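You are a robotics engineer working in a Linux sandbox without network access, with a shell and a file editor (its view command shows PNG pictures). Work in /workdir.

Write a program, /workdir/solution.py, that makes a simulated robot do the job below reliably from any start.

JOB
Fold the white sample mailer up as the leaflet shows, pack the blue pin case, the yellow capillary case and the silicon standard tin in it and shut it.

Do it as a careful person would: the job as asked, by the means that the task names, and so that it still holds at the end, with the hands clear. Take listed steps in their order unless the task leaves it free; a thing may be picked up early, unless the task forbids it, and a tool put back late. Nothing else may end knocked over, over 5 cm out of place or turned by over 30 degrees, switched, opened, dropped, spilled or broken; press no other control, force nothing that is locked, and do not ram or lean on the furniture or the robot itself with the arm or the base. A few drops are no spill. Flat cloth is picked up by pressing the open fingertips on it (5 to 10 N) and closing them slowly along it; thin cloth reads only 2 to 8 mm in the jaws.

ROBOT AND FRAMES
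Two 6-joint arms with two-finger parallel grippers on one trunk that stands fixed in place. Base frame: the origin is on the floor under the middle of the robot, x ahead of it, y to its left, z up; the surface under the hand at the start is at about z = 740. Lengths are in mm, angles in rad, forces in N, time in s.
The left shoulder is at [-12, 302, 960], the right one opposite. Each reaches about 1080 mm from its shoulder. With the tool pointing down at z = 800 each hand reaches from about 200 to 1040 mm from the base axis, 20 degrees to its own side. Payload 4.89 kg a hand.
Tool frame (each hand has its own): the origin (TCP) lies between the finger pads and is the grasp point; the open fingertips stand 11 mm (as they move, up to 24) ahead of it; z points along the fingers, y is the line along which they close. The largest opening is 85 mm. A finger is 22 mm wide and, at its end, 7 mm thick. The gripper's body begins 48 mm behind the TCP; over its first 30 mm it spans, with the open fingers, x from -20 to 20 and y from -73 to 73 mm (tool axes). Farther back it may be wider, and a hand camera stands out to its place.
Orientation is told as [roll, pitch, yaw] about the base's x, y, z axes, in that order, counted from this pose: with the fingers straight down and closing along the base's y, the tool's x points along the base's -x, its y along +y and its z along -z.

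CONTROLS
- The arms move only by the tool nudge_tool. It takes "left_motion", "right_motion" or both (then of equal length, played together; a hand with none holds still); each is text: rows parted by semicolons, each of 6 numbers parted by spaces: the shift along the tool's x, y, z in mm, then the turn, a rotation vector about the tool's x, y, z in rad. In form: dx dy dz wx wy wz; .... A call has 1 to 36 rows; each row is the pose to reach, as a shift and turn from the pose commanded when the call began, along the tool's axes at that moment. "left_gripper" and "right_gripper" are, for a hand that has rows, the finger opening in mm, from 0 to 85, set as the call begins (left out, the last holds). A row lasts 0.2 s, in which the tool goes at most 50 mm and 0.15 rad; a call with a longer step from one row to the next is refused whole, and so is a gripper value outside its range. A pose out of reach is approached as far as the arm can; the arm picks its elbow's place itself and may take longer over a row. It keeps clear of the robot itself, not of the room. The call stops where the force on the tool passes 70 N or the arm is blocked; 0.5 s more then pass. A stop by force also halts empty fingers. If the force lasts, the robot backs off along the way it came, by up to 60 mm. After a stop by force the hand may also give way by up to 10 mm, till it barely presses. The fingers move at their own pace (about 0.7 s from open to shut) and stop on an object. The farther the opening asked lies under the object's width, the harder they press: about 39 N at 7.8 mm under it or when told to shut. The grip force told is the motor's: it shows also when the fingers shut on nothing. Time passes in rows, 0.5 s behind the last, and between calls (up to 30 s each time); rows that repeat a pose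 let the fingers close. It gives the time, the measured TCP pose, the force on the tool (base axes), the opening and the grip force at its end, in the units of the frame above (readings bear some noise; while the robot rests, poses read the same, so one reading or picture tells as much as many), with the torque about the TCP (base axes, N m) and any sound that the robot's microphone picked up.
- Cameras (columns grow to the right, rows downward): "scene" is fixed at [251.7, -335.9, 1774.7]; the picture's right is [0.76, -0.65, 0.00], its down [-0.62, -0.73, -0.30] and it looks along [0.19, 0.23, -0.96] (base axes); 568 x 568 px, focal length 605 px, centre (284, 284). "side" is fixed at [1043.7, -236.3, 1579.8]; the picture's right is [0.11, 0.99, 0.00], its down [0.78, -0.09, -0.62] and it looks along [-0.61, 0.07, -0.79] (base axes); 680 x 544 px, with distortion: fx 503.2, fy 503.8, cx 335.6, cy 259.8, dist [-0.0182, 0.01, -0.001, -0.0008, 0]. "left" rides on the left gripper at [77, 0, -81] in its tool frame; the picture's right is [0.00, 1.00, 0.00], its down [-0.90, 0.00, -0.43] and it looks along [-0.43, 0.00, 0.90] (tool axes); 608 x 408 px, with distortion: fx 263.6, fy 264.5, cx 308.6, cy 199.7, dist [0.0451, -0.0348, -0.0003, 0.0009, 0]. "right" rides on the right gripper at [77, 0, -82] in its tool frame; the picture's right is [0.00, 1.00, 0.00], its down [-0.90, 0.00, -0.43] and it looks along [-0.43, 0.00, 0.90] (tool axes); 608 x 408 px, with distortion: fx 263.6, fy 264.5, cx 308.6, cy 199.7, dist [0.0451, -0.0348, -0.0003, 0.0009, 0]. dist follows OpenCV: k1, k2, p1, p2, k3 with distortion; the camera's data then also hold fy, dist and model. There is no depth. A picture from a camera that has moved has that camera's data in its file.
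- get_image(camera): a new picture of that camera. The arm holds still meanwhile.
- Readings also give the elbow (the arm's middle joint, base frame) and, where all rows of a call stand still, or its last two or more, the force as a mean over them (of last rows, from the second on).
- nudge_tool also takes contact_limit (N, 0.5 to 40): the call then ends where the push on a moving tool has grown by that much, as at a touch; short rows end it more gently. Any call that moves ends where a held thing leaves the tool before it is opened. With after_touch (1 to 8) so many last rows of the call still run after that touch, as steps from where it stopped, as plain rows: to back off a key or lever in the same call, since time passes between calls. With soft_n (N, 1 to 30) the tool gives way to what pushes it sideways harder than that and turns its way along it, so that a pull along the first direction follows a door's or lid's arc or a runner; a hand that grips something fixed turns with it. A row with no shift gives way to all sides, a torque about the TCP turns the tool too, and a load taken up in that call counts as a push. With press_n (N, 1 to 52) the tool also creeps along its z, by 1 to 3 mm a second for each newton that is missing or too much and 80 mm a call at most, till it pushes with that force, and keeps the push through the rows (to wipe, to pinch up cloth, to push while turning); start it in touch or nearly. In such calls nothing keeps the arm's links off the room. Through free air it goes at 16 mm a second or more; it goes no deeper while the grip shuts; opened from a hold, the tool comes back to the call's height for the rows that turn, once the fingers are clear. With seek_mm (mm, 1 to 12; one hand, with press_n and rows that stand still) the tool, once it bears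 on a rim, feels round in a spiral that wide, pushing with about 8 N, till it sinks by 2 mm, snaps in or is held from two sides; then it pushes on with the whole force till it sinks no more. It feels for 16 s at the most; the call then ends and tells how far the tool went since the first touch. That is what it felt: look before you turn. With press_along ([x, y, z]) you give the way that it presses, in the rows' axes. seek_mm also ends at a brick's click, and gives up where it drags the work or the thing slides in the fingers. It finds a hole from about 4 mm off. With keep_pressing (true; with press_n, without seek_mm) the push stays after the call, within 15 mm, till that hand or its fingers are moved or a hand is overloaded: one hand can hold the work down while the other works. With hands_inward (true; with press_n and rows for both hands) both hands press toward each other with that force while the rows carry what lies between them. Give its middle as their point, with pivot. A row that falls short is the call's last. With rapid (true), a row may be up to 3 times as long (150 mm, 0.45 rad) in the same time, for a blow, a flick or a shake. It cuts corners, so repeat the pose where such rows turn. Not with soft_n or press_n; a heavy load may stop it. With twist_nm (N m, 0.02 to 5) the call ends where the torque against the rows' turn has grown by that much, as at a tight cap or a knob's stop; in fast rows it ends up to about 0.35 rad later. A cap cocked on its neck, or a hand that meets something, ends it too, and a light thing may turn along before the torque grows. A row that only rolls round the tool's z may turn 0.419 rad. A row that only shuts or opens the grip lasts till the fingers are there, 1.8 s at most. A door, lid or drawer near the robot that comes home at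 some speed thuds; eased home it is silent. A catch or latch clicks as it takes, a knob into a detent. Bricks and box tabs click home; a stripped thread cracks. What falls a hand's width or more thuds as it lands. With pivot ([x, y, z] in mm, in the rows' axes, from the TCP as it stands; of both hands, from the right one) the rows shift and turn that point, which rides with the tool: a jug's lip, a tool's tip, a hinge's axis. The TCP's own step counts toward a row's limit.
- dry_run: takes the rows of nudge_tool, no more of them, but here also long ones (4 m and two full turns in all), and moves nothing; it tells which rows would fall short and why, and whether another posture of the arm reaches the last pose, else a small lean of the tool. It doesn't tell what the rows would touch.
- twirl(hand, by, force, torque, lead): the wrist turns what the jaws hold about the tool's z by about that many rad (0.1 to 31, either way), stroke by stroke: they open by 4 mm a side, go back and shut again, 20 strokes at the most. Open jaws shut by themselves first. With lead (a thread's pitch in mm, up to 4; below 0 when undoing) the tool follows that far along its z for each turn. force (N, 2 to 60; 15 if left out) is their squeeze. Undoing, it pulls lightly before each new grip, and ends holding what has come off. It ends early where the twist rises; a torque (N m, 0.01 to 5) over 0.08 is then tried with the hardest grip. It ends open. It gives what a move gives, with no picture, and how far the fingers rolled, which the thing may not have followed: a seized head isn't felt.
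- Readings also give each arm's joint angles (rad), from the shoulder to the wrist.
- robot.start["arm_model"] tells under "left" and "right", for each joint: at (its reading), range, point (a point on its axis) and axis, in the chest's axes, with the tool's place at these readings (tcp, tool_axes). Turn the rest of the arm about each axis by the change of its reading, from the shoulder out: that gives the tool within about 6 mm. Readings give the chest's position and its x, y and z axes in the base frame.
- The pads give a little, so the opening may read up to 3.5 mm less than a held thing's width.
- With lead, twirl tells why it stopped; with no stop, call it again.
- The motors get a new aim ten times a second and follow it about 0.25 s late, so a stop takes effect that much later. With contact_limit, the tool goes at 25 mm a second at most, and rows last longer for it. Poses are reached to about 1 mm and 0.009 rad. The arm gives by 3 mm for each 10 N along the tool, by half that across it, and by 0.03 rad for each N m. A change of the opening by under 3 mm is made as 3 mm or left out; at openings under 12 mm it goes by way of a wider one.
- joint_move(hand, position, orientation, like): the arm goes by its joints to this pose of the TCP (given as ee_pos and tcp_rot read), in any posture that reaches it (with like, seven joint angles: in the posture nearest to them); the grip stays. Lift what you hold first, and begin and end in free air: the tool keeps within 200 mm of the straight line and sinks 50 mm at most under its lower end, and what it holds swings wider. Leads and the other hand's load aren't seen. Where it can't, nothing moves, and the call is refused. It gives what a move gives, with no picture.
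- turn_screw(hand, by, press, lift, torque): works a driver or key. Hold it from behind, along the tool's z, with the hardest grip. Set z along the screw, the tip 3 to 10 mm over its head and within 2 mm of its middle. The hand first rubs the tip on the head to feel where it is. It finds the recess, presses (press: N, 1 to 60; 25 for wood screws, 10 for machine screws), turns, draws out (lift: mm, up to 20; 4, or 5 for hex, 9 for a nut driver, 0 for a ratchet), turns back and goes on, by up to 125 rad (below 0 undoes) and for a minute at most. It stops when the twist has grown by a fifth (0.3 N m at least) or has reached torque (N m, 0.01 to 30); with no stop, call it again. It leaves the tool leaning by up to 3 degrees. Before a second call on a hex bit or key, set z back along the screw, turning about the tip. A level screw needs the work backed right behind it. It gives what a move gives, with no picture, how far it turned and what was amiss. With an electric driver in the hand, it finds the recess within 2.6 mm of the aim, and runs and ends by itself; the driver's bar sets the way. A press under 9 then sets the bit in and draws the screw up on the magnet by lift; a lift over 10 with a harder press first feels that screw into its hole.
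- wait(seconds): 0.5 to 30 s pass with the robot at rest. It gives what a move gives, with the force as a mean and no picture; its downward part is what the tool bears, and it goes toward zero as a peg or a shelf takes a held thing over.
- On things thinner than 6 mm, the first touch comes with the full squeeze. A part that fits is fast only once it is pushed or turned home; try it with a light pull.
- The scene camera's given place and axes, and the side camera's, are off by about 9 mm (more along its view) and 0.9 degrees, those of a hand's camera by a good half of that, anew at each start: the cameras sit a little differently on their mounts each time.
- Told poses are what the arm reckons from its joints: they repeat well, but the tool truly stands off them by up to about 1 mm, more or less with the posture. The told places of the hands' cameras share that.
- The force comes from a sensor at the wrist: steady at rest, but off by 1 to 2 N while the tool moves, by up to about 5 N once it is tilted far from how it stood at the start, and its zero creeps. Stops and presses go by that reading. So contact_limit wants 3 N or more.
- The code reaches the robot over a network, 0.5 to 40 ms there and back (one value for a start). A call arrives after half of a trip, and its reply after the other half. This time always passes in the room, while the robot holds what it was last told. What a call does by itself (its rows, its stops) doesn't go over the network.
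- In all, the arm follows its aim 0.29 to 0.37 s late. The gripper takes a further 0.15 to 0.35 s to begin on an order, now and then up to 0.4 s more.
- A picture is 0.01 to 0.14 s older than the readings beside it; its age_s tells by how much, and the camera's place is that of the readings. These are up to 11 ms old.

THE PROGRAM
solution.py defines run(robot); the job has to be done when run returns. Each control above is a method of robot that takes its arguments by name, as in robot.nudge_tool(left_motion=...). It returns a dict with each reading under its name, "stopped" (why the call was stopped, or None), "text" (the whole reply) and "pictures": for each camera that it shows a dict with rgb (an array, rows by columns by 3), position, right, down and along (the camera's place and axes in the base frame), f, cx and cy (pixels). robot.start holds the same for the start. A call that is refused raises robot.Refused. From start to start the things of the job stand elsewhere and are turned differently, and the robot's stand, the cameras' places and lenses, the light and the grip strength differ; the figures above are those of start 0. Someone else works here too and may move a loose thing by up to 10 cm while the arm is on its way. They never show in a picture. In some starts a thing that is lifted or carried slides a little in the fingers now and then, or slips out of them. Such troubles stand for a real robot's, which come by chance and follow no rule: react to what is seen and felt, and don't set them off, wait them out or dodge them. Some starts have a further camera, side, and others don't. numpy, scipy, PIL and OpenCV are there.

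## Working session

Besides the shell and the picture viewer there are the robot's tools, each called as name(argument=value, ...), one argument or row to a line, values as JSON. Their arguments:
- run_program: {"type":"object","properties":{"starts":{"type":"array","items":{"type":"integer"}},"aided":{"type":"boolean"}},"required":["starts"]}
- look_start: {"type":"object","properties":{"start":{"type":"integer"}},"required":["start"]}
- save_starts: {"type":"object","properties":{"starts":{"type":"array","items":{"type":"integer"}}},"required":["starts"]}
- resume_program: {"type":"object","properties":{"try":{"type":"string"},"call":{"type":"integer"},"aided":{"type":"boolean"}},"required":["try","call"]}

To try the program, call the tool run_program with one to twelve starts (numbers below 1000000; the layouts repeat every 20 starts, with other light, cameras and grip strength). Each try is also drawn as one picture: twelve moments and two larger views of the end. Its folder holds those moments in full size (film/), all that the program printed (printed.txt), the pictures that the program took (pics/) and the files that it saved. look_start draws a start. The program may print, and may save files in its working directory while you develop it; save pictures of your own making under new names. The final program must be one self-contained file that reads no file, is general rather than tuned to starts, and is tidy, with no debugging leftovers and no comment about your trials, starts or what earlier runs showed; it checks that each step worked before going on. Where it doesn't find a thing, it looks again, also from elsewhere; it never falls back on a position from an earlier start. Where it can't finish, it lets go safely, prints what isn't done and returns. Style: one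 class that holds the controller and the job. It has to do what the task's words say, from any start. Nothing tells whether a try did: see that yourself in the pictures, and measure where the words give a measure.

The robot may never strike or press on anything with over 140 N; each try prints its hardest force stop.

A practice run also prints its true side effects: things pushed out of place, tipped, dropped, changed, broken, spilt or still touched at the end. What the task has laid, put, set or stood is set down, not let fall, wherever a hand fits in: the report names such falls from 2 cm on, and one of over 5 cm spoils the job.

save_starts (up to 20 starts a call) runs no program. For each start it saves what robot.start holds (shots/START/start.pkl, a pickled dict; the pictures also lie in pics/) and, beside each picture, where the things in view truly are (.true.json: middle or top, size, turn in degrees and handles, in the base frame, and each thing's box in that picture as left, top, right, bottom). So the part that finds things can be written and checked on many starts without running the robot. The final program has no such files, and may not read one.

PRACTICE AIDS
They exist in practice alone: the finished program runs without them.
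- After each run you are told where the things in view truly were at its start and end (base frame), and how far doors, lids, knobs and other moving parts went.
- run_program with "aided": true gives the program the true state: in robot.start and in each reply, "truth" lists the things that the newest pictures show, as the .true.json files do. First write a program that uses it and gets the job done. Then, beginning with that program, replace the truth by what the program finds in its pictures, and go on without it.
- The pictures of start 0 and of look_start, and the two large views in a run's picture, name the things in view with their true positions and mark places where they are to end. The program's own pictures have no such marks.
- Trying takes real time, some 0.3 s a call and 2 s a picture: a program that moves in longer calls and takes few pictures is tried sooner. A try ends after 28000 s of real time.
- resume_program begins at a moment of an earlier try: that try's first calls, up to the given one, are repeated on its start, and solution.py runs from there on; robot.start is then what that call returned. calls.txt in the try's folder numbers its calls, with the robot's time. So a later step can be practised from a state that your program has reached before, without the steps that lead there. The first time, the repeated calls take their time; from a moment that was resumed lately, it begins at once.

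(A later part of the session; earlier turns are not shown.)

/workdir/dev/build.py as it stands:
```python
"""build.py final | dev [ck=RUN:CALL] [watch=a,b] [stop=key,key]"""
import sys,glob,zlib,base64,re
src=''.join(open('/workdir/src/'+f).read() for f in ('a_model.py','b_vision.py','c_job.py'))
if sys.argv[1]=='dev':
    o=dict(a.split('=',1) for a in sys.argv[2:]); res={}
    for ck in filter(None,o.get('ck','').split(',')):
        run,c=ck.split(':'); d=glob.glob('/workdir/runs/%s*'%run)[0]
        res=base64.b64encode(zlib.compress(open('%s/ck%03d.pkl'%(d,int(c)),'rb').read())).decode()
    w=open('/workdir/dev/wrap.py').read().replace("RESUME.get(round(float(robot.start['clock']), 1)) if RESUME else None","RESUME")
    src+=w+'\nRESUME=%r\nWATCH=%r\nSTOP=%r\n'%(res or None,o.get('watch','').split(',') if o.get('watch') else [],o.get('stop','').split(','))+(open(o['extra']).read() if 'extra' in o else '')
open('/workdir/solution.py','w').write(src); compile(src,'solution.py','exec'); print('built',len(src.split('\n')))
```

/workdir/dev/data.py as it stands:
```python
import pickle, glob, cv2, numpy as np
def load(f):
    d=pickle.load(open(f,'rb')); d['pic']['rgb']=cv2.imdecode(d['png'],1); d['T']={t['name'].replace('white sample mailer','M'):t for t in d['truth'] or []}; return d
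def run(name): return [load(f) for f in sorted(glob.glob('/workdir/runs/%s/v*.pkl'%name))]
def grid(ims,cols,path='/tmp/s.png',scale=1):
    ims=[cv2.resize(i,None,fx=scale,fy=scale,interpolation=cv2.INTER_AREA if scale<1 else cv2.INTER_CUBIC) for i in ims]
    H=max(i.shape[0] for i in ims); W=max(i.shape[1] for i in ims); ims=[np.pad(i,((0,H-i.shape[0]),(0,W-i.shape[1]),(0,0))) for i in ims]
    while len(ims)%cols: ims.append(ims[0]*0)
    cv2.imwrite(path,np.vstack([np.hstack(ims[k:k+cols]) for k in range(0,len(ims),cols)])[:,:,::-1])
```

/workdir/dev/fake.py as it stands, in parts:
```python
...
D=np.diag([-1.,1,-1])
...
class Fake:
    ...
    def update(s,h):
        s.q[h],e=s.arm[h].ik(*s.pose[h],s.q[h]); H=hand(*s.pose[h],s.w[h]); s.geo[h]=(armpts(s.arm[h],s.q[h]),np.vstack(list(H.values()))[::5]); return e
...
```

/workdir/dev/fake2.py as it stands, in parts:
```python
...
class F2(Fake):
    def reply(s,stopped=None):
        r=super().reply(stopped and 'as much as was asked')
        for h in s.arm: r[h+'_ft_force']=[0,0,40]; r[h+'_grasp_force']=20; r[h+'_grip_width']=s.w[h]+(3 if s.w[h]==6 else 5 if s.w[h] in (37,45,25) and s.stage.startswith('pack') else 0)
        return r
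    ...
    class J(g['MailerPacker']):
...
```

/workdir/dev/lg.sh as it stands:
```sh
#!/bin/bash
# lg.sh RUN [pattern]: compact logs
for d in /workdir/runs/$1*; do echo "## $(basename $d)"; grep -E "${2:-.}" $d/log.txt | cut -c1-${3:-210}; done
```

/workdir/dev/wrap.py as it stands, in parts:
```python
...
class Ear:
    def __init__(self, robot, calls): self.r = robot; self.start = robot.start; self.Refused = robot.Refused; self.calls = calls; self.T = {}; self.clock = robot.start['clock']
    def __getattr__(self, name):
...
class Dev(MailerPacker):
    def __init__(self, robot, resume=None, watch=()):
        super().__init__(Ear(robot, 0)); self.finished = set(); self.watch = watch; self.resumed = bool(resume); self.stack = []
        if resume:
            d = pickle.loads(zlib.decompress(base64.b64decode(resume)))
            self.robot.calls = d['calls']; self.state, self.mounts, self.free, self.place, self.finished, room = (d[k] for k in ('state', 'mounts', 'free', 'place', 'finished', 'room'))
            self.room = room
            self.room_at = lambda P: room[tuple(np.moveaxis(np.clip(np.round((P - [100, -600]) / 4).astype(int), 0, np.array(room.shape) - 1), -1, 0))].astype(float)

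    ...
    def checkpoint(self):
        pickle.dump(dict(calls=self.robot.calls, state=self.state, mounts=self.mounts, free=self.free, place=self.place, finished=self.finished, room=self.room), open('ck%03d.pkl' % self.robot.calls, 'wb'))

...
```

run_program(
  starts=[12,13,7],
  aided=true,
)

```text
start 12: the program ran to its end; ended at 2 s after 2 calls; force stops 0; side effects: none; picture: runs/037_start12/film.png
truly, at the start (base frame, mm): white sample mailer middle [466.0, 17.0, 741.0], turned -90.0 degrees; blue pin case middle [616.0, -293.0, 756.0], turned -92.0 degrees; white sample mailer inside top [470.0, 17.0, 743.0], turned -90.0 degrees; yellow capillary case middle [536.0, -290.0, 756.0], turned -92.0 degrees; silicon standard tin middle [590.0, 328.0, 756.0], turned 141.0 degrees; dispatch board middle [571.0, -291.0, 744.0], turned -92.0 degrees; lint-free cloth middle [716.0, -548.0, 851.0], its own corners [[811.0, -612.0, 851.0], [781.0, -458.0, 852.0], [626.0, -486.0, 853.0], [657.0, -640.0, 851.0]], 100% lying open; white sample mailer left lid wing middle [634.0, 120.0, 741.0], turned to 0.0 degrees (shut 90.0, open 0.0); white sample mailer left back ear middle [549.0, 125.0, 741.0], turned to 0.0 degrees (shut 90.0, open 0.0); standards board middle [597.0, 336.0, 744.0], turned 141.0 degrees; white sample mailer right inner wall middle [468.0, -179.0, 741.0], turned to -0.0 degrees (shut 90.0, open 0.0); white sample mailer left inner wall middle [464.0, 213.0, 741.0], turned to -0.0 degrees (shut 90.0, open 0.0); white sample mailer left wall top middle [465.0, 177.0, 741.0], turned to -0.0 degrees (shut 90.0, open 0.0); white sample mailer left outer wall middle [465.0, 139.0, 741.0], turned to -0.0 degrees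 (shut 90.0, open 0.0); white sample mailer right wall top middle [468.0, -143.0, 741.0], turned to -0.0 degrees (shut 90.0, open 0.0); white sample mailer lid middle [636.0, 18.0, 741.0], turned to -0.0 degrees (shut 90.0, open 0.0)
truly, at the end (base frame, mm): white sample mailer middle [466.0, 17.0, 741.0], turned -90.0 degrees; blue pin case middle [616.0, -293.0, 756.0], turned -92.0 degrees; white sample mailer inside top [470.0, 17.0, 743.0], turned -90.0 degrees; yellow capillary case middle [536.0, -290.0, 756.0], turned -92.0 degrees; silicon standard tin middle [590.0, 328.0, 756.0], turned 141.0 degrees; white sample mailer left inner wall middle [464.0, 213.0, 741.0], turned to -0.0 degrees (shut 90.0, open 0.0); white sample mailer left wall top middle [465.0, 177.0, 741.0], turned to -0.0 degrees (shut 90.0, open 0.0); white sample mailer right inner wall middle [468.0, -179.0, 741.0], turned to -0.0 degrees (shut 90.0, open 0.0); white sample mailer right wall top middle [468.0, -143.0, 741.0], turned to -0.0 degrees (shut 90.0, open 0.0); white sample mailer left outer wall middle [465.0, 139.0, 741.0], turned to -0.0 degrees (shut 90.0, open 0.0); white sample mailer left front ear middle [381.0, 124.0, 741.0], turned to -0.0 degrees (shut 90.0, open 0.0); white sample mailer right outer wall middle [467.0, -106.0, 741.0], turned to -0.0 degrees (shut 90.0, open 0.0); white sample mailer right front ear middle [383.0, -91.0, 741.0], turned to -0.0 degrees (shut 90.0, open 0.0); dispatch board middle [571.0, -291.0, 744.0], turned -92.0 degrees; white sample mailer left back ear middle [549.0, 125.0, 741.0], turned to 0.0 degrees (shut 90.0, open 0.0); white sample mailer right back ear middle [551.0, -90.0, 741.0], turned to 0.0 degrees (shut 90.0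, open 0.0)
truly, parts that move: white sample mailer left lid wing turns from 90 (shut) to 0 (open) degrees: 0 at the start, 0 to 0 on the way, 0 at the end; white sample mailer left back ear turns from 90 (shut) to 0 (open) degrees: 0 at the start, 0 to 0 on the way, 0 at the end; white sample mailer right inner wall turns from 90 (shut) to 0 (open) degrees: -0 at the start, -0 to -0 on the way, -0 at the end; white sample mailer left inner wall turns from 90 (shut) to 0 (open) degrees: -0 at the start, -0 to -0 on the way, -0 at the end; white sample mailer left wall top turns from 90 (shut) to 0 (open) degrees: -0 at the start, -0 to -0 on the way, -0 at the end; white sample mailer left outer wall turns from 90 (shut) to 0 (open) degrees: -0 at the start, -0 to -0 on the way, -0 at the end; white sample mailer right wall top turns from 90 (shut) to 0 (open) degrees: -0 at the start, -0 to -0 on the way, -0 at the end; white sample mailer lid turns from 90 (shut) to 0 (open) degrees: -0 at the start, -0 to -0 on the way, -0 at the end

start 13: the program ran to its end; ended at 3 s after 2 calls; force stops 0; side effects: none; picture: runs/037_start13/film.png
truly, at the start (base frame, mm): white sample mailer middle [406.0, 83.0, 741.0], turned -140.0 degrees; blue pin case middle [484.0, -327.0, 756.0], turned 114.0 degrees; white sample mailer inside top [409.0, 80.0, 743.0], turned -140.0 degrees; yellow capillary case middle [557.0, -295.0, 756.0], turned 114.0 degrees; silicon standard tin middle [498.0, 331.0, 756.0], turned -151.0 degrees; dispatch board middle [525.0, -309.0, 744.0], turned 114.0 degrees; blue lab t-shirt middle [777.0, 339.0, 788.0], its own corners (two of the hem, then the upper outer ends) [[769.0, 433.0, 748.0], [796.0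, 328.0, 746.0], [648.0, 418.0, 756.0], [837.0, 408.0, 745.0]], the middle of its top edge [745.0, 228.0, 748.0], 12% lying open; white sample mailer left inner wall middle [557.0, 209.0, 741.0], turned to -0.0 degrees (shut 90.0, open 0.0); laundry basket middle [755.0, 330.0, 785.0], turned -180.0 degrees; mailer leaflet middle [773.0, -28.0, 873.0], turned -95.0 degrees; lint-free cloth middle [617.0, -598.0, 851.0], its own corners [[712.0, -662.0, 851.0], [681.0, -508.0, 852.0], [526.0, -536.0, 853.0], [557.0, -690.0, 851.0]], 100% lying open; white sample mailer left wall top middle [529.0, 185.0, 741.0], turned to -0.0 degrees (shut 90.0, open 0.0); sponge middle [810.0, -600.0, 866.0]; standards board middle [494.0, 340.0, 744.0], turned -151.0 degrees; white sample mailer left outer wall middle [500.0, 161.0, 741.0], turned to -0.0 degrees (shut 90.0, open 0.0); white sample mailer tuck flap middle [566.0, -109.0, 741.0], turned to -0.0 degrees (shut 90.0, open 0.0)
truly, at the end (base frame, mm): white sample mailer middle [406.0, 83.0, 741.0], turned -140.0 degrees; blue pin case middle [484.0, -327.0, 756.0], turned 114.0 degrees; white sample mailer inside top [409.0, 80.0, 743.0], turned -140.0 degrees; yellow capillary case middle [557.0, -295.0, 756.0], turned 114.0 degrees; silicon standard tin middle [498.0, 331.0, 756.0], turned -151.0 degrees; white sample mailer left front ear middle [435.0, 217.0, 741.0], turned to -0.0 degrees (shut 90.0, open 0.0); white sample mailer front wall middle [352.0, 149.0, 741.0], turned to 0.0 degrees (shut 90.0, open 0.0); white sample mailer left outer wall middle [500.0, 161.0, 741.0], turned to -0.0 degrees (shut 90.0, open 0.0); white sample mailer right lid wing middle [436.0, -112.0, 741.0], turned to 0.0 degrees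 (shut 90.0, open 0.0); white sample mailer left wall top middle [529.0, 185.0, 741.0], turned to -0.0 degrees (shut 90.0, open 0.0); standards board middle [494.0, 340.0, 744.0], turned -151.0 degrees; dispatch board middle [525.0, -309.0, 744.0], turned 114.0 degrees; white sample mailer left inner wall middle [557.0, 209.0, 741.0], turned to -0.0 degrees (shut 90.0, open 0.0); white sample mailer right back ear middle [377.0, -50.0, 741.0], turned to 0.0 degrees (shut 90.0, open 0.0); white sample mailer left back ear middle [543.0, 87.0, 741.0], turned to 0.0 degrees (shut 90.0, open 0.0); white sample mailer tuck flap middle [566.0, -109.0, 741.0], turned to -0.0 degrees (shut 90.0, open 0.0)
truly, parts that move: white sample mailer left inner wall turns from 90 (shut) to 0 (open) degrees: -0 at the start, -0 to -0 on the way, -0 at the end; white sample mailer left wall top turns from 90 (shut) to 0 (open) degrees: -0 at the start, -0 to -0 on the way, -0 at the end; white sample mailer left outer wall turns from 90 (shut) to 0 (open) degrees: -0 at the start, -0 to -0 on the way, -0 at the end; white sample mailer tuck flap turns from 90 (shut) to 0 (open) degrees: -0 at the start, -0 to -0 on the way, -0 at the end; white sample mailer left front ear turns from 90 (shut) to 0 (open) degrees: -0 at the start, -0 to -0 on the way, -0 at the end; white sample mailer front wall turns from 90 (shut) to 0 (open) degrees: 0 at the start, 0 to 0 on the way, 0 at the end; white sample mailer right lid wing turns from 90 (shut) to 0 (open) degrees: 0 at the start, 0 to 0 on the way, 0 at the end; white sample mailer right back ear turns from 90 (shut) to 0 (open) degrees: 0 at the start, 0 to 0 on the way, 0 at the end

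start 7: the program ran to its end; ended at 2 s after 2 calls; force stops 0; side effects: none; picture: runs/037_start7/film.png
truly, at the start (base frame, mm): white sample mailer middle [360.0, -43.0, 741.0], turned -76.0 degrees; blue pin case middle [550.0, -373.0, 756.0], turned -31.0 degrees; white sample mailer inside top [364.0, -42.0, 743.0], turned -76.0 degrees; yellow capillary case middle [509.0, -442.0, 756.0], turned -31.0 degrees; silicon standard tin middle [500.0, 213.0, 756.0], turned -65.0 degrees; white sample mailer tuck flap middle [602.0, 18.0, 741.0], turned to -0.0 degrees (shut 90.0, open 0.0); white sample mailer lid middle [524.0, -1.0, 741.0], turned to -0.0 degrees (shut 90.0, open 0.0); white sample mailer left lid wing middle [499.0, 97.0, 741.0], turned to 0.0 degrees (shut 90.0, open 0.0); white sample mailer back wall middle [443.0, -22.0, 741.0], turned to -0.0 degrees (shut 90.0, open 0.0); white sample mailer right lid wing middle [549.0, -101.0, 741.0], turned to 0.0 degrees (shut 90.0, open 0.0); white sample mailer left back ear middle [415.0, 82.0, 741.0], turned to 0.0 degrees (shut 90.0, open 0.0); mailer leaflet middle [754.0, -136.0, 873.0], turned -93.0 degrees; standards board middle [491.0, 209.0, 744.0], turned -65.0 degrees; white sample mailer right back ear middle [468.0, -127.0, 741.0], turned to 0.0 degrees (shut 90.0, open 0.0); dispatch board middle [527.0, -412.0, 744.0], turned -31.0 degrees; white sample mailer right inner wall middle [408.0, -233.0, 741.0], turned to -0.0 degrees (shut 90.0, open 0.0)
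truly, at the end (base frame, mm): white sample mailer middle [360.0, -43.0, 741.0], turned -76.0 degrees; blue pin case middle [550.0, -373.0, 756.0], turned -31.0 degrees; white sample mailer inside top [364.0, -42.0, 743.0], turned -76.0 degrees; yellow capillary case middle [509.0, -442.0, 756.0], turned -31.0 degrees; silicon standard tin middle [500.0, 213.0, 756.0], turned -65.0 degrees; white sample mailer right inner wall middle [408.0, -233.0, 741.0], turned to -0.0 degrees (shut 90.0, open 0.0); white sample mailer right wall top middle [399.0, -198.0, 741.0], turned to -0.0 degrees (shut 90.0, open 0.0); white sample mailer right outer wall middle [390.0, -162.0, 741.0], turned to -0.0 degrees (shut 90.0, open 0.0); standards board middle [491.0, 209.0, 744.0], turned -65.0 degrees; white sample mailer right back ear middle [468.0, -127.0, 741.0], turned to 0.0 degrees (shut 90.0, open 0.0); white sample mailer right front ear middle [305.0, -168.0, 741.0], turned to -0.0 degrees (shut 90.0, open 0.0); white sample mailer left inner wall middle [312.0, 147.0, 741.0], turned to -0.0 degrees (shut 90.0, open 0.0); white sample mailer left wall top middle [321.0, 112.0, 741.0], turned to -0.0 degrees (shut 90.0, open 0.0); white sample mailer left back ear middle [415.0, 82.0, 741.0], turned to 0.0 degrees (shut 90.0, open 0.0); white sample mailer left lid wing middle [499.0, 97.0, 741.0], turned to 0.0 degrees (shut 90.0, open 0.0); white sample mailer left outer wall middle [330.0, 76.0, 741.0], turned to -0.0 degrees (shut 90.0, open 0.0)
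truly, parts that move: white sample mailer tuck flap turns from 90 (shut) to 0 (open) degrees: -0 at the start, -0 to -0 on the way, -0 at the end; white sample mailer lid turns from 90 (shut) to 0 (open) degrees: -0 at the start, -0 to -0 on the way, -0 at the end; white sample mailer left lid wing turns from 90 (shut) to 0 (open) degrees: 0 at the start, 0 to 0 on the way, 0 at the end; white sample mailer back wall turns from 90 (shut) to 0 (open) degrees: -0 at the start, -0 to -0 on the way, -0 at the end; white sample mailer right lid wing turns from 90 (shut) to 0 (open) degrees: 0 at the start, 0 to 0 on the way, 0 at the end; white sample mailer left back ear turns from 90 (shut) to 0 (open) degrees: 0 at the start, 0 to 0 on the way, 0 at the end; white sample mailer right back ear turns from 90 (shut) to 0 (open) degrees: 0 at the start, 0 to 0 on the way, 0 at the end; white sample mailer right inner wall turns from 90 (shut) to 0 (open) degrees: -0 at the start, -0 to -0 on the way, -0 at the end
```

```bash
cd /workdir; cat runs/037_start12/log.txt runs/037_start12/printed.txt | tail -30
```

```text
Traceback (most recent call last):
  File "solution.py", line 1267, in run
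    try: JOB.run()
         ~~~~~~~^^
  File "solution.py", line 1133, in run
    step()
    ~~~~^^
  File "solution.py", line 1208, in survey
    super().survey(); self.creases = ()
    ~~~~~~~~~~~~~~^^
  File "solution.py", line 656, in survey
    for views in self.outlooks():
                 ~~~~~~~~~~~~~^^
  File "solution.py", line 652, in outlooks
    yield [self.look(side) for side in HAND]
           ~~~~~~~~~^^^^^^
  File "solution.py", line 1201, in look
    view = super().look(side); self.last = getattr(self, 'last', [None])[-1:] + [view]
  File "solution.py", line 639, in look
    view = make_view(self.robot.get_image(camera=HAND[side])['pictures'][HAND[side]], side)
                     ~~~~~~~~~~~~~~~~~~~~^^^^^^^^^^^^^^^^^^^
  File "solution.py", line 1166, in call
    reply = getattr(self.r, name)(**k); self.calls += 1; self.clock = reply['clock']
                                                                      ~~~~~^^^^^^^^^
KeyError: 'clock'

END c2 t2
```

```bash
cd /workdir; python3 - <<'E'
p='dev/wrap.py'; s=open(p).read()
s=s.replace("self.clock = reply['clock']\n","self.clock = reply.get('clock', self.clock)\n")
s=s.replace("self.clock = robot.start['clock']","self.clock = robot.start.get('clock', 0)")
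s=s.replace("""        super().__init__(Ear(robot, 0)); self.finished""","""        if resume and 'left_ee_pos' not in robot.start: robot.start.update(pickle.loads(zlib.decompress(base64.b64decode(resume)))['now'])
        super().__init__(Ear(robot, 0)); self.finished""")
s=s.replace("pickle.dump(dict(calls=self.robot.calls,","pickle.dump(dict(now={k: v for k, v in self.now.items() if k.startswith(('left_', 'right_'))}, calls=self.robot.calls,")
open(p,'w').write(s)
E
cat > dev/smoke.py <<'E'
import sys,os; sys.path.insert(0,'/workdir/dev')
from fake2 import F2, np
from data import run as loadrun
os.makedirs('/tmp/smoke',exist_ok=True); os.chdir('/tmp/smoke'); os.system('rm -f log.txt')
g={}; exec(open('/workdir/solution.py').read(),g); D=loadrun('036_start12')
class R(F2):
    k=0
    def get_image(s,camera):
        d=D[s.k] if s.k<10 else D[0 if camera=='left' else 1]; s.k+=1
        if s.k==11:
            real=g['fit']; g['fit']=lambda m,st,*a:(real(m,st,a[0],a[1],(2,)),st)[1]; g['agreement']=lambda *a:0.9; sh=g['shapes']; g['shapes']=lambda c:[{}] if sh(c) else None
            g['_find_item' if '_find_item' in g else 'find_item']=item
        return {'pictures':{camera:d['pic']}}
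f=R(12); f.stage='pack'
def item(it,views):
    if len(views)==1 and f.w['left']==15==f.w['right']: J=g.get('JOB'); st=J.state if J else dict(x=450,y=30); return dict(x=st['x']+5,y=st['y'],top=758.,heading=90. if it.width==30 else 0.)
    t=f.T[it.name]; return dict(x=t['centre'][0],y=t['centre'][1],top=764.,heading=t['yaw'])
g['run'](f)
if os.path.exists('log.txt'): os.system("grep -cE '^==' log.txt; grep -vE '^(  |==)' log.txt | tail -20; grep place log.txt")
E
python3 dev/build.py dev; time python3 dev/smoke.py
```

```text
built 1276
15
The mailer is folded, packed and shut.
END c351 t589
  place [440.  70.   4.]
real	0m20.734s
user	0m23.881s
sys	0m0.323s
```

run_program(
  starts=[12,13,7],
  aided=true,
)

```text
start 12: the program ran to its end; ended at 255 s after 131 calls; force stops 0; side effects: none; picture: runs/038_start12/film.png
truly, at the start (base frame, mm): white sample mailer middle [466.0, 17.0, 741.0], turned -90.0 degrees; blue pin case middle [616.0, -293.0, 756.0], turned -92.0 degrees; white sample mailer inside top [470.0, 17.0, 743.0], turned -90.0 degrees; yellow capillary case middle [536.0, -290.0, 756.0], turned -92.0 degrees; silicon standard tin middle [590.0, 328.0, 756.0], turned 141.0 degrees; dispatch board middle [571.0, -291.0, 744.0], turned -92.0 degrees; lint-free cloth middle [716.0, -548.0, 851.0], its own corners [[811.0, -612.0, 851.0], [781.0, -458.0, 852.0], [626.0, -486.0, 853.0], [657.0, -640.0, 851.0]], 100% lying open; white sample mailer left lid wing middle [634.0, 120.0, 741.0], turned to 0.0 degrees (shut 90.0, open 0.0); white sample mailer left back ear middle [549.0, 125.0, 741.0], turned to 0.0 degrees (shut 90.0, open 0.0); standards board middle [597.0, 336.0, 744.0], turned 141.0 degrees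; white sample mailer right inner wall middle [468.0, -179.0, 741.0], turned to -0.0 degrees (shut 90.0, open 0.0); white sample mailer left inner wall middle [464.0, 213.0, 741.0], turned to -0.0 degrees (shut 90.0, open 0.0); white sample mailer left wall top middle [465.0, 177.0, 741.0], turned to -0.0 degrees (shut 90.0, open 0.0); white sample mailer left outer wall middle [465.0, 139.0, 741.0], turned to -0.0 degrees (shut 90.0, open 0.0); white sample mailer right wall top middle [468.0, -143.0, 741.0], turned to -0.0 degrees (shut 90.0, open 0.0); white sample mailer lid middle [636.0, 18.0, 741.0], turned to -0.0 degrees (shut 90.0, open 0.0)
truly, at the end (base frame, mm): white sample mailer middle [472.0, 18.0, 741.0], turned -88.0 degrees; blue pin case middle [616.0, -293.0, 756.0], turned -92.0 degrees; white sample mailer inside top [476.0, 18.0, 743.0], turned -88.0 degrees; yellow capillary case middle [536.0, -290.0, 756.0], turned -92.0 degrees; silicon standard tin middle [590.0, 328.0, 756.0], turned 141.0 degrees; white sample mailer right front ear middle [419.0, -92.0, 774.0], turned to -4.1 degrees (shut 90.0, open 0.0); white sample mailer left front ear middle [411.0, 123.0, 774.0], turned to -4.1 degrees (shut 90.0, open 0.0); white sample mailer left inner wall middle [465.0, 214.0, 742.0], turned to -0.0 degrees (shut 90.0, open 0.0); white sample mailer right inner wall middle [479.0, -178.0, 742.0], turned to -0.0 degrees (shut 90.0, open 0.0); white sample mailer left wall top middle [466.0, 177.0, 742.0], turned to -0.0 degrees (shut 90.0, open 0.0); white sample mailer right wall top middle [478.0, -142.0, 742.0], turned to -0.0 degrees (shut 90.0, open 0.0); white sample mailer left outer wall middle [467.0, 140.0, 742.0], turned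 to 0.1 degrees (shut 90.0, open 0.0); white sample mailer right outer wall middle [476.0, -105.0, 742.0], turned to 0.0 degrees (shut 90.0, open 0.0); dispatch board middle [571.0, -291.0, 744.0], turned -92.0 degrees; white sample mailer left back ear middle [552.0, 128.0, 742.0], turned to 0.0 degrees (shut 90.0, open 0.0); white sample mailer right back ear middle [560.0, -87.0, 742.0], turned to 0.1 degrees (shut 90.0, open 0.0)
truly, parts that move: white sample mailer left lid wing turns from 90 (shut) to 0 (open) degrees: 0 at the start, 0 to 0 on the way, 0 at the end; white sample mailer left back ear turns from 90 (shut) to 0 (open) degrees: 0 at the start, 0 to 0 on the way, 0 at the end; white sample mailer right inner wall turns from 90 (shut) to 0 (open) degrees: -0 at the start, -0 to -0 on the way, -0 at the end; white sample mailer left inner wall turns from 90 (shut) to 0 (open) degrees: -0 at the start, -0 to -0 on the way, -0 at the end; white sample mailer left wall top turns from 90 (shut) to 0 (open) degrees: -0 at the start, -0 to -0 on the way, -0 at the end; white sample mailer left outer wall turns from 90 (shut) to 0 (open) degrees: -0 at the start, -0 to 0.1 on the way, 0.1 at the end; white sample mailer right wall top turns from 90 (shut) to 0 (open) degrees: -0 at the start, -0 to -0 on the way, -0 at the end; white sample mailer lid turns from 90 (shut) to 0 (open) degrees: -0 at the start, -0.8 to 5.2 on the way, -0.8 at the end

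start 13: the program ran to its end; ended at 170 s after 100 calls; force stops 1, the hardest at 73 N; side effects: none; picture: runs/038_start13/film.png
truly, at the start (base frame, mm): white sample mailer middle [406.0, 83.0, 741.0], turned -140.0 degrees; blue pin case middle [484.0, -327.0, 756.0], turned 114.0 degrees; white sample mailer inside top [409.0, 80.0, 743.0], turned -140.0 degrees; yellow capillary case middle [557.0, -295.0, 756.0], turned 114.0 degrees; silicon standard tin middle [498.0, 331.0, 756.0], turned -151.0 degrees; dispatch board middle [525.0, -309.0, 744.0], turned 114.0 degrees; blue lab t-shirt middle [777.0, 339.0, 788.0], its own corners (two of the hem, then the upper outer ends) [[769.0, 433.0, 748.0], [796.0, 328.0, 746.0], [648.0, 418.0, 756.0], [837.0, 408.0, 745.0]], the middle of its top edge [745.0, 228.0, 748.0], 12% lying open; white sample mailer left inner wall middle [557.0, 209.0, 741.0], turned to -0.0 degrees (shut 90.0, open 0.0); laundry basket middle [755.0, 330.0, 785.0], turned -180.0 degrees; mailer leaflet middle [773.0, -28.0, 873.0], turned -95.0 degrees; lint-free cloth middle [617.0, -598.0, 851.0], its own corners [[712.0, -662.0, 851.0], [681.0, -508.0, 852.0], [526.0, -536.0, 853.0], [557.0, -690.0, 851.0]], 100% lying open; white sample mailer left wall top middle [529.0, 185.0, 741.0], turned to -0.0 degrees (shut 90.0, open 0.0); sponge middle [810.0, -600.0, 866.0]; standards board middle [494.0, 340.0, 744.0], turned -151.0 degrees; white sample mailer left outer wall middle [500.0, 161.0, 741.0], turned to -0.0 degrees (shut 90.0, open 0.0); white sample mailer tuck flap middle [566.0, -109.0, 741.0], turned to -0.0 degrees (shut 90.0, open 0.0)
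truly, at the end (base frame, mm): white sample mailer middle [419.0, 72.0, 742.0], turned -142.0 degrees; blue pin case middle [484.0, -327.0, 756.0], turned 114.0 degrees; white sample mailer inside top [421.0, 69.0, 743.0], turned -142.0 degrees; yellow capillary case middle [557.0, -295.0, 756.0], turned 114.0 degrees; silicon standard tin middle [498.0, 331.0, 756.0], turned -151.0 degrees; white sample mailer right lid wing middle [444.0, -124.0, 742.0], turned to 0.0 degrees (shut 90.0, open 0.0); white sample mailer right back ear middle [387.0, -61.0, 742.0], turned to 0.2 degrees (shut 90.0, open 0.0); standards board middle [494.0, 340.0, 744.0], turned -151.0 degrees; white sample mailer left front ear middle [451.0, 204.0, 742.0], turned to 0.0 degrees (shut 90.0, open 0.0); white sample mailer right wall top middle [293.0, -27.0, 742.0], turned to -0.0 degrees (shut 90.0, open 0.0); white sample mailer right inner wall middle [265.0, -50.0, 742.0], turned to -0.0 degrees (shut 90.0, open 0.0); white sample mailer front wall middle [366.0, 139.0, 742.0], turned to 0.5 degrees (shut 90.0, open 0.0); white sample mailer lid middle [524.0, -61.0, 742.0], turned to -0.0 degrees (shut 90.0, open 0.0); white sample mailer right outer wall middle [323.0, -4.0, 742.0], turned to 0.1 degrees (shut 90.0, open 0.0); white sample mailer back wall middle [472.0, 5.0, 742.0], turned to 0.0 degrees (shut 90.0, open 0.0); white sample mailer tuck flap middle [574.0, -124.0, 742.0], turned to 0.0 degrees (shut 90.0, open 0.0)
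truly, parts that move: white sample mailer left inner wall turns from 90 (shut) to 0 (open) degrees: -0 at the start, -0 to -0 on the way, -0 at the end; white sample mailer left wall top turns from 90 (shut) to 0 (open) degrees: -0 at the start, -0 to -0 on the way, -0 at the end; white sample mailer left outer wall turns from 90 (shut) to 0 (open) degrees: -0 at the start, -0 to 0.1 on the way, 0 at the end; white sample mailer tuck flap turns from 90 (shut) to 0 (open) degrees: -0 at the start, -0 to -0 on the way, 0 at the end; white sample mailer left front ear turns from 90 (shut) to 0 (open) degrees: -0 at the start, -0 to -0 on the way, 0 at the end; white sample mailer front wall turns from 90 (shut) to 0 (open) degrees: 0 at the start, 0 to 7 on the way, 0.5 at the end; white sample mailer right lid wing turns from 90 (shut) to 0 (open) degrees: 0 at the start, 0 to 0 on the way, 0 at the end; white sample mailer right back ear turns from 90 (shut) to 0 (open) degrees: 0 at the start, 0 to 0.2 on the way, 0.2 at the end

start 7: the program ran to its end; ended at 162 s after 97 calls; force stops 2, the hardest at 70 N; side effects: none; picture: runs/038_start7/film.png
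truly, at the start (base frame, mm): white sample mailer middle [360.0, -43.0, 741.0], turned -76.0 degrees; blue pin case middle [550.0, -373.0, 756.0], turned -31.0 degrees; white sample mailer inside top [364.0, -42.0, 743.0], turned -76.0 degrees; yellow capillary case middle [509.0, -442.0, 756.0], turned -31.0 degrees; silicon standard tin middle [500.0, 213.0, 756.0], turned -65.0 degrees; white sample mailer tuck flap middle [602.0, 18.0, 741.0], turned to -0.0 degrees (shut 90.0, open 0.0); white sample mailer lid middle [524.0, -1.0, 741.0], turned to -0.0 degrees (shut 90.0, open 0.0); white sample mailer left lid wing middle [499.0, 97.0, 741.0], turned to 0.0 degrees (shut 90.0, open 0.0); white sample mailer back wall middle [443.0, -22.0, 741.0], turned to -0.0 degrees (shut 90.0, open 0.0); white sample mailer right lid wing middle [549.0, -101.0, 741.0], turned to 0.0 degrees (shut 90.0, open 0.0); white sample mailer left back ear middle [415.0, 82.0, 741.0], turned to 0.0 degrees (shut 90.0, open 0.0); mailer leaflet middle [754.0, -136.0, 873.0], turned -93.0 degrees; standards board middle [491.0, 209.0, 744.0], turned -65.0 degrees; white sample mailer right back ear middle [468.0, -127.0, 741.0], turned to 0.0 degrees (shut 90.0, open 0.0); dispatch board middle [527.0, -412.0, 744.0], turned -31.0 degrees; white sample mailer right inner wall middle [408.0, -233.0, 741.0], turned to -0.0 degrees (shut 90.0, open 0.0)
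truly, at the end (base frame, mm): white sample mailer middle [381.0, -35.0, 741.0], turned -79.0 degrees; blue pin case middle [550.0, -373.0, 756.0], turned -31.0 degrees; white sample mailer inside top [384.0, -35.0, 743.0], turned -79.0 degrees; yellow capillary case middle [509.0, -442.0, 756.0], turned -31.0 degrees; silicon standard tin middle [500.0, 213.0, 756.0], turned -65.0 degrees; white sample mailer left inner wall middle [343.0, 157.0, 742.0], turned to -0.0 degrees (shut 90.0, open 0.0); white sample mailer left wall top middle [350.0, 122.0, 742.0], turned to -0.0 degrees (shut 90.0, open 0.0); white sample mailer right inner wall middle [418.0, -228.0, 742.0], turned to -0.0 degrees (shut 90.0, open 0.0); white sample mailer right wall top middle [411.0, -192.0, 742.0], turned to -0.0 degrees (shut 90.0, open 0.0); white sample mailer left outer wall middle [357.0, 85.0, 742.0], turned to 0.2 degrees (shut 90.0, open 0.0); white sample mailer right front ear middle [319.0, -157.0, 742.0], turned to 0.0 degrees (shut 90.0, open 0.0); white sample mailer right outer wall middle [404.0, -156.0, 742.0], turned to 0.2 degrees (shut 90.0, open 0.0); standards board middle [491.0, 209.0, 744.0], turned -65.0 degrees; white sample mailer left back ear middle [442.0, 86.0, 742.0], turned to 0.2 degrees (shut 90.0, open 0.0); white sample mailer left front ear middle [277.0, 54.0, 742.0], turned to 0.0 degrees (shut 90.0, open 0.0); white sample mailer right back ear middle [484.0, -125.0, 742.0], turned to 0.2 degrees (shut 90.0, open 0.0)
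truly, parts that move: white sample mailer tuck flap turns from 90 (shut) to 0 (open) degrees: -0 at the start, -0 to -0 on the way, -0 at the end; white sample mailer lid turns from 90 (shut) to 0 (open) degrees: -0 at the start, -0 to -0 on the way, 0 at the end; white sample mailer left lid wing turns from 90 (shut) to 0 (open) degrees: 0 at the start, 0 to 0 on the way, 0 at the end; white sample mailer back wall turns from 90 (shut) to 0 (open) degrees: -0 at the start, -0 to -0 on the way, -0 at the end; white sample mailer right lid wing turns from 90 (shut) to 0 (open) degrees: 0 at the start, 0 to 0 on the way, 0 at the end; white sample mailer left back ear turns from 90 (shut) to 0 (open) degrees: 0 at the start, 0 to 0.2 on the way, 0.2 at the end; white sample mailer right back ear turns from 90 (shut) to 0 (open) degrees: 0 at the start, 0 to 0.2 on the way, 0.2 at the end; white sample mailer right inner wall turns from 90 (shut) to 0 (open) degrees: -0 at the start, -0 to -0 on the way, -0 at the end
```

```bash
cd /workdir; dev/lg.sh 038 . 170
```

```text
## 038_start12
  OBS c21 t35 a0.89 466 18 1
  mounts [ 2.2 -0.8 -2.9 -0.4  0.3  0.3  0.3] [-2.4 -2.4 -4.5  0.3 -0.2  0.2  0.3]
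== fold_front_wall c21 t35
  glr c24 t41 a0.89 466 19(17) 1
     press_down r c26 F [-10.  -7.  40.] tip [27. 10.  8.] w86 
  gll c28 t48 a0.87 465 19(17) 1
     meet_edge l c31 F [-13.   2.   8.] tip [-129.   40.   -0.] w0 
  gll c37 t63 a0.69 469 20(18) 0 Fro=31
  OBS c46 t87 a0.85 469 18 0 Fro=83 lfEar=0(-4) rfEar=-3
== fold_back_wall c46 t87
  gll c48 t90 a0.81 469 18 0
     press_down l c50 F [-7.  7. 39.] tip [-10.  18.   4.] w86 
  glr c52 t97 a0.82 470 18 0
     meet_edge r c55 F [ 0. -6.  5.] tip [238. -84.   0.] w0 
  gll c62 t121 a0.81 469 18 1 Bac=0
Trying again: the back wall did not come up.
  OBS c67 t129 a0.85 470 19(17) 1 Fro=83 Bac=0 lfEar=1(-4) rfEar=-3
== fold_back_wall c67 t129
  gll c69 t132 a0.81 469 19(17) 1
     press_down l c71 F [-6.  3. 38.] tip [-9. 17.  4.] w86 
  glr c73 t139 a0.82 471 18 1
     meet_edge r c76 F [ 0. -5.  5.] tip [239. -84.   0.] w0 
  gll c83 t163 a0.80 470 19 1 Bac=0
Trying again: the back wall did not come up.
  OBS c88 t170 a0.84 471 19 1 Fro=83 Bac=0 lfEar=-0(-4) rfEar=-3
== fold_back_wall c88 t170
  gll c90 t173 a0.80 470 18 1
     press_down l c92 F [-6.  6. 38.] tip [-9. 17.  4.] w86 
  glr c94 t180 a0.82 471 18 1
     meet_edge r c97 F [ 0. -6.  4.] tip [239. -84.   0.] w0 
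  gll c104 t205 a0.78 471 19 2 Bac=0
Trying again: the back wall did not come up.
  OBS c109 t212 a0.86 472 19 2 Fro=83 Bac=1 lfEar=-4 rfEar=-3
== fold_back_wall c109 t212
  gll c111 t215 a0.84 471 19 2
     press_down l c113 F [-6.  7. 40.] tip [-9. 18.  4.] w86 
  glr c115 t222 a0.81 472 18 2
     meet_edge r c118 F [ 1. -5.  4.] tip [239. -84.   0.] w0 
  gll c125 t245 a0.84 471 19 2 Bac=1
Trying again: the back wall did not come up.
  OBS c130 t253 a0.85 472 19 2 Fro=83 Bac=0 lfEar=-4 rfEar=-3
Not done (it did not work in four attempts): fold the long walls up; fold the ears in; lock the side walls; pack the tin and the two cases; fold the lid's wings and tuck;
END c131 t255
## 038_start13
  OBS c21 t36 a0.85 405 84 -50
  mounts [-0.5  0.2 -0.6  0.4 -0.4  0.1  0.4] [-1.2 -3.6  4.9  0.4 -0.  -0.2  0.4]
== fold_front_wall c21 t36
  glr c24 t42 a0.89 406 84 -50
     press_down r c26 F [ -3. -10.  39.] tip [27. 11.  7.] w86 
  gll c28 t49 a0.89 405 85(83) -50
     meet_edge l c31 F [-12.   3.   8.] tip [-128.   40.   -0.] w0 
  gll c37 t64 a0.87 407 85(82) -50 Fro=1
Trying again: the front wall did not come up.
  OBS c42 t73 a0.85 409 81 -50 Fro=0
== fold_front_wall c42 t73
  glr c45 t78 a0.88 410 81 -50
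     press_down r c47 F [ -4. -11.  42.] tip [28. 11.  7.] w86 
  gll c49 t84 a0.88 409 81 -50
     > c52 stops so far: 1, the hardest at 73 N | stopped in row 5 (left hand): the force on the tool passed its limit at 73 N (the readings are from after the stop); the
     meet_edge l c52 F [-2. -1.  7.] tip [-128.   41.   -0.] w0 
Trying again: stopped in row 5 (left hand): the force on the tool passed its limit at 73 N (the readings are from after the stop); the commanded pose is now the measured 
     > c53 stops so far: 1, the hardest at 73 N
     > c54 stops so far: 1, the hardest at 73 N
     > c55 stops so far: 1, the hardest at 73 N
  OBS c57 t97 a0.86 410 81 -51 Fro=0
== fold_front_wall c57 t97
     > c58 stops so far: 1, the hardest at 73 N
     > c59 stops so far: 1, the hardest at 73 N
  glr c60 t102 a0.87 410 81 -51
     > c61 stops so far: 1, the hardest at 73 N
     > c62 stops so far: 1, the hardest at 73 N
     press_down r c62 F [ -4. -10.  41.] tip [28. 12.  7.] w86 
     > c63 stops so far: 1, the hardest at 73 N
  gll c64 t109 a0.88 410 81 -51
     > c65 stops so far: 1, the hardest at 73 N
     > c66 stops so far: 1, the hardest at 73 N
     > c67 stops so far: 1, the hardest at 73 N
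     meet_edge l c67 F [-12.  -1.   9.] tip [-128.   40.   -0.] w0 
     > c68 stops so far: 1, the hardest at 73 N
     > c69 stops so far: 1, the hardest at 73 N
     > c70 stops so far: 1, the hardest at 73 N
     > c71 stops so far: 1, the hardest at 73 N
     > c72 stops so far: 1, the hardest at 73 N
  gll c73 t124 a0.84 413 81(79) -51 Fro=1
Trying again: the front wall did not come up.
     > c74 stops so far: 1, the hardest at 73 N
     > c75 stops so far: 1, the hardest at 73 N
     > c76 stops so far: 1, the hardest at 73 N
  OBS c78 t132 a0.85 414 77 -51 Fro=-0
== fold_front_wall c78 t132
     > c79 stops so far: 1, the hardest at 73 N
     > c80 stops so far: 1, the hardest at 73 N
  glr c81 t137 a0.87 414 77 -51
     > c82 stops so far: 1, the hardest at 73 N
     > c83 stops so far: 1, the hardest at 73 N
     press_down r c83 F [ -3. -11.  42.] tip [28. 11.  7.] w86 
     > c84 stops so far: 1, the hardest at 73 N
  gll c85 t143 a0.88 414 77 -51
     > c86 stops so far: 1, the hardest at 73 N
     > c87 stops so far: 1, the hardest at 73 N
     > c88 stops so far: 1, the hardest at 73 N
     meet_edge l c88 F [-13.  -0.   9.] tip [-128.   40.    0.] w0 
     > c89 stops so far: 1, the hardest at 73 N
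     > c90 stops so far: 1, the hardest at 73 N
     > c91 stops so far: 1, the hardest at 73 N
     > c92 stops so far: 1, the hardest at 73 N
     > c93 stops so far: 1, the hardest at 73 N
  gll c94 t158 a0.86 416 77(75) -52 Fro=1
Trying again: the front wall did not come up.
     > c95 stops so far: 1, the hardest at 73 N
     > c96 stops so far: 1, the hardest at 73 N
     > c97 stops so far: 1, the hardest at 73 N
  OBS c99 t167 a0.86 418 73 -52 Fro=0
Not done (it did not work in four attempts): fold the long walls up; fold the ears in; lock the side walls; pack the tin and the two cases; fold the lid's wings and tuck;
     > c100 stops so far: 1, the hardest at 73 N
END c100 t170
## 038_start7
  OBS c21 t35 a0.89 361 -44 14
  mounts [ 2.2  2.4  9.5  0.2 -0.4  0.3  0.4] [ 3.6  5.3  6.9  0.4 -0.  -0.4 -0.3]
== fold_front_wall c21 t35
  glr c24 t42 a0.88 361 -44 14
     press_down r c26 F [-11.  -3.  39.] tip [28. 10.  7.] w86 
  gll c28 t49 a0.86 361 -44 14
     meet_edge l c31 F [-13.   1.   7.] tip [-129.   40.    0.] w0 
  gll c37 t63 a0.82 365 -42 13 Fro=0
Trying again: the front wall did not come up.
  OBS c42 t70 a0.85 368(366) -42 13 Fro=-1
== fold_front_wall c42 t70
  glr c45 t75 a0.88 367 -42 13
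     press_down r c47 F [-10.  -4.  38.] tip [28. 10.  7.] w86 
  gll c49 t82 a0.82 368 -42 13
     meet_edge l c52 F [-12.   2.   6.] tip [-130.   39.   -0.] w0 
     > c54 stops so far: 1, the hardest at 70 N | stopped in row 3 (right hand): the force on the tool passed its limit at 70 N (the readings are from after the stop); th
Trying again: stopped in row 3 (right hand): the force on the tool passed its limit at 70 N (the readings are from after the stop); the commanded pose is now the measured
     > c55 stops so far: 1, the hardest at 70 N
     > c56 stops so far: 1, the hardest at 70 N
     > c57 stops so far: 1, the hardest at 70 N
  OBS c59 t99 a0.85 373(371) -40 12 Fro=-0
== fold_front_wall c59 t99
     > c60 stops so far: 1, the hardest at 70 N
     > c61 stops so far: 1, the hardest at 70 N
  glr c62 t104 a0.88 372 -40 12
     > c63 stops so far: 1, the hardest at 70 N
     > c64 stops so far: 1, the hardest at 70 N
     press_down r c64 F [-10.  -3.  41.] tip [28. 10.  8.] w86 
     > c65 stops so far: 1, the hardest at 70 N
  gll c66 t111 a0.85 373(371) -40(-38) 12
     > c67 stops so far: 1, the hardest at 70 N
     > c68 stops so far: 1, the hardest at 70 N
     > c69 stops so far: 1, the hardest at 70 N
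     meet_edge l c69 F [-13.  -0.   7.] tip [-129.   41.   -0.] w0 
     > c70 stops so far: 1, the hardest at 70 N
     > c71 stops so far: 1, the hardest at 70 N
     > c72 stops so far: 1, the hardest at 70 N
     > c73 stops so far: 1, the hardest at 70 N
     > c74 stops so far: 1, the hardest at 70 N
  gll c75 t126 a0.76 377 -37 11 Fro=0
Trying again: the front wall did not come up.
     > c76 stops so far: 1, the hardest at 70 N
     > c77 stops so far: 1, the hardest at 70 N
     > c78 stops so far: 1, the hardest at 70 N
  OBS c80 t133 a0.86 379 -37 11 Fro=-0
== fold_front_wall c80 t133
     > c81 stops so far: 1, the hardest at 70 N
     > c82 stops so far: 1, the hardest at 70 N
  glr c83 t138 a0.89 379 -38(-36) 11
     > c84 stops so far: 1, the hardest at 70 N
     > c85 stops so far: 1, the hardest at 70 N
     press_down r c85 F [-10.  -4.  38.] tip [28. 10.  7.] w86 
     > c86 stops so far: 1, the hardest at 70 N
  gll c87 t144 a0.83 379 -38(-36) 12
     > c88 stops so far: 1, the hardest at 70 N
     > c89 stops so far: 1, the hardest at 70 N
     > c90 stops so far: 1, the hardest at 70 N
     meet_edge l c90 F [-15.   2.   7.] tip [-129.   40.   -0.] w0 
     > c91 stops so far: 2, the hardest at 70 N | stopped in row 3 (right hand): the force on the tool passed its limit at 70 N (the readings are from after the stop); th
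Trying again: stopped in row 3 (right hand): the force on the tool passed its limit at 70 N (the readings are from after the stop); the commanded pose is now the measured
     > c92 stops so far: 2, the hardest at 70 N
     > c93 stops so far: 2, the hardest at 70 N
     > c94 stops so far: 2, the hardest at 70 N
  OBS c96 t160 a0.86 382 -36 11 Fro=1
Not done (it did not work in four attempts): fold the long walls up; fold the ears in; lock the side walls; pack the tin and the two cases; fold the lid's wings and tuck;
     > c97 stops so far: 2, the hardest at 70 N
END c97 t162
```

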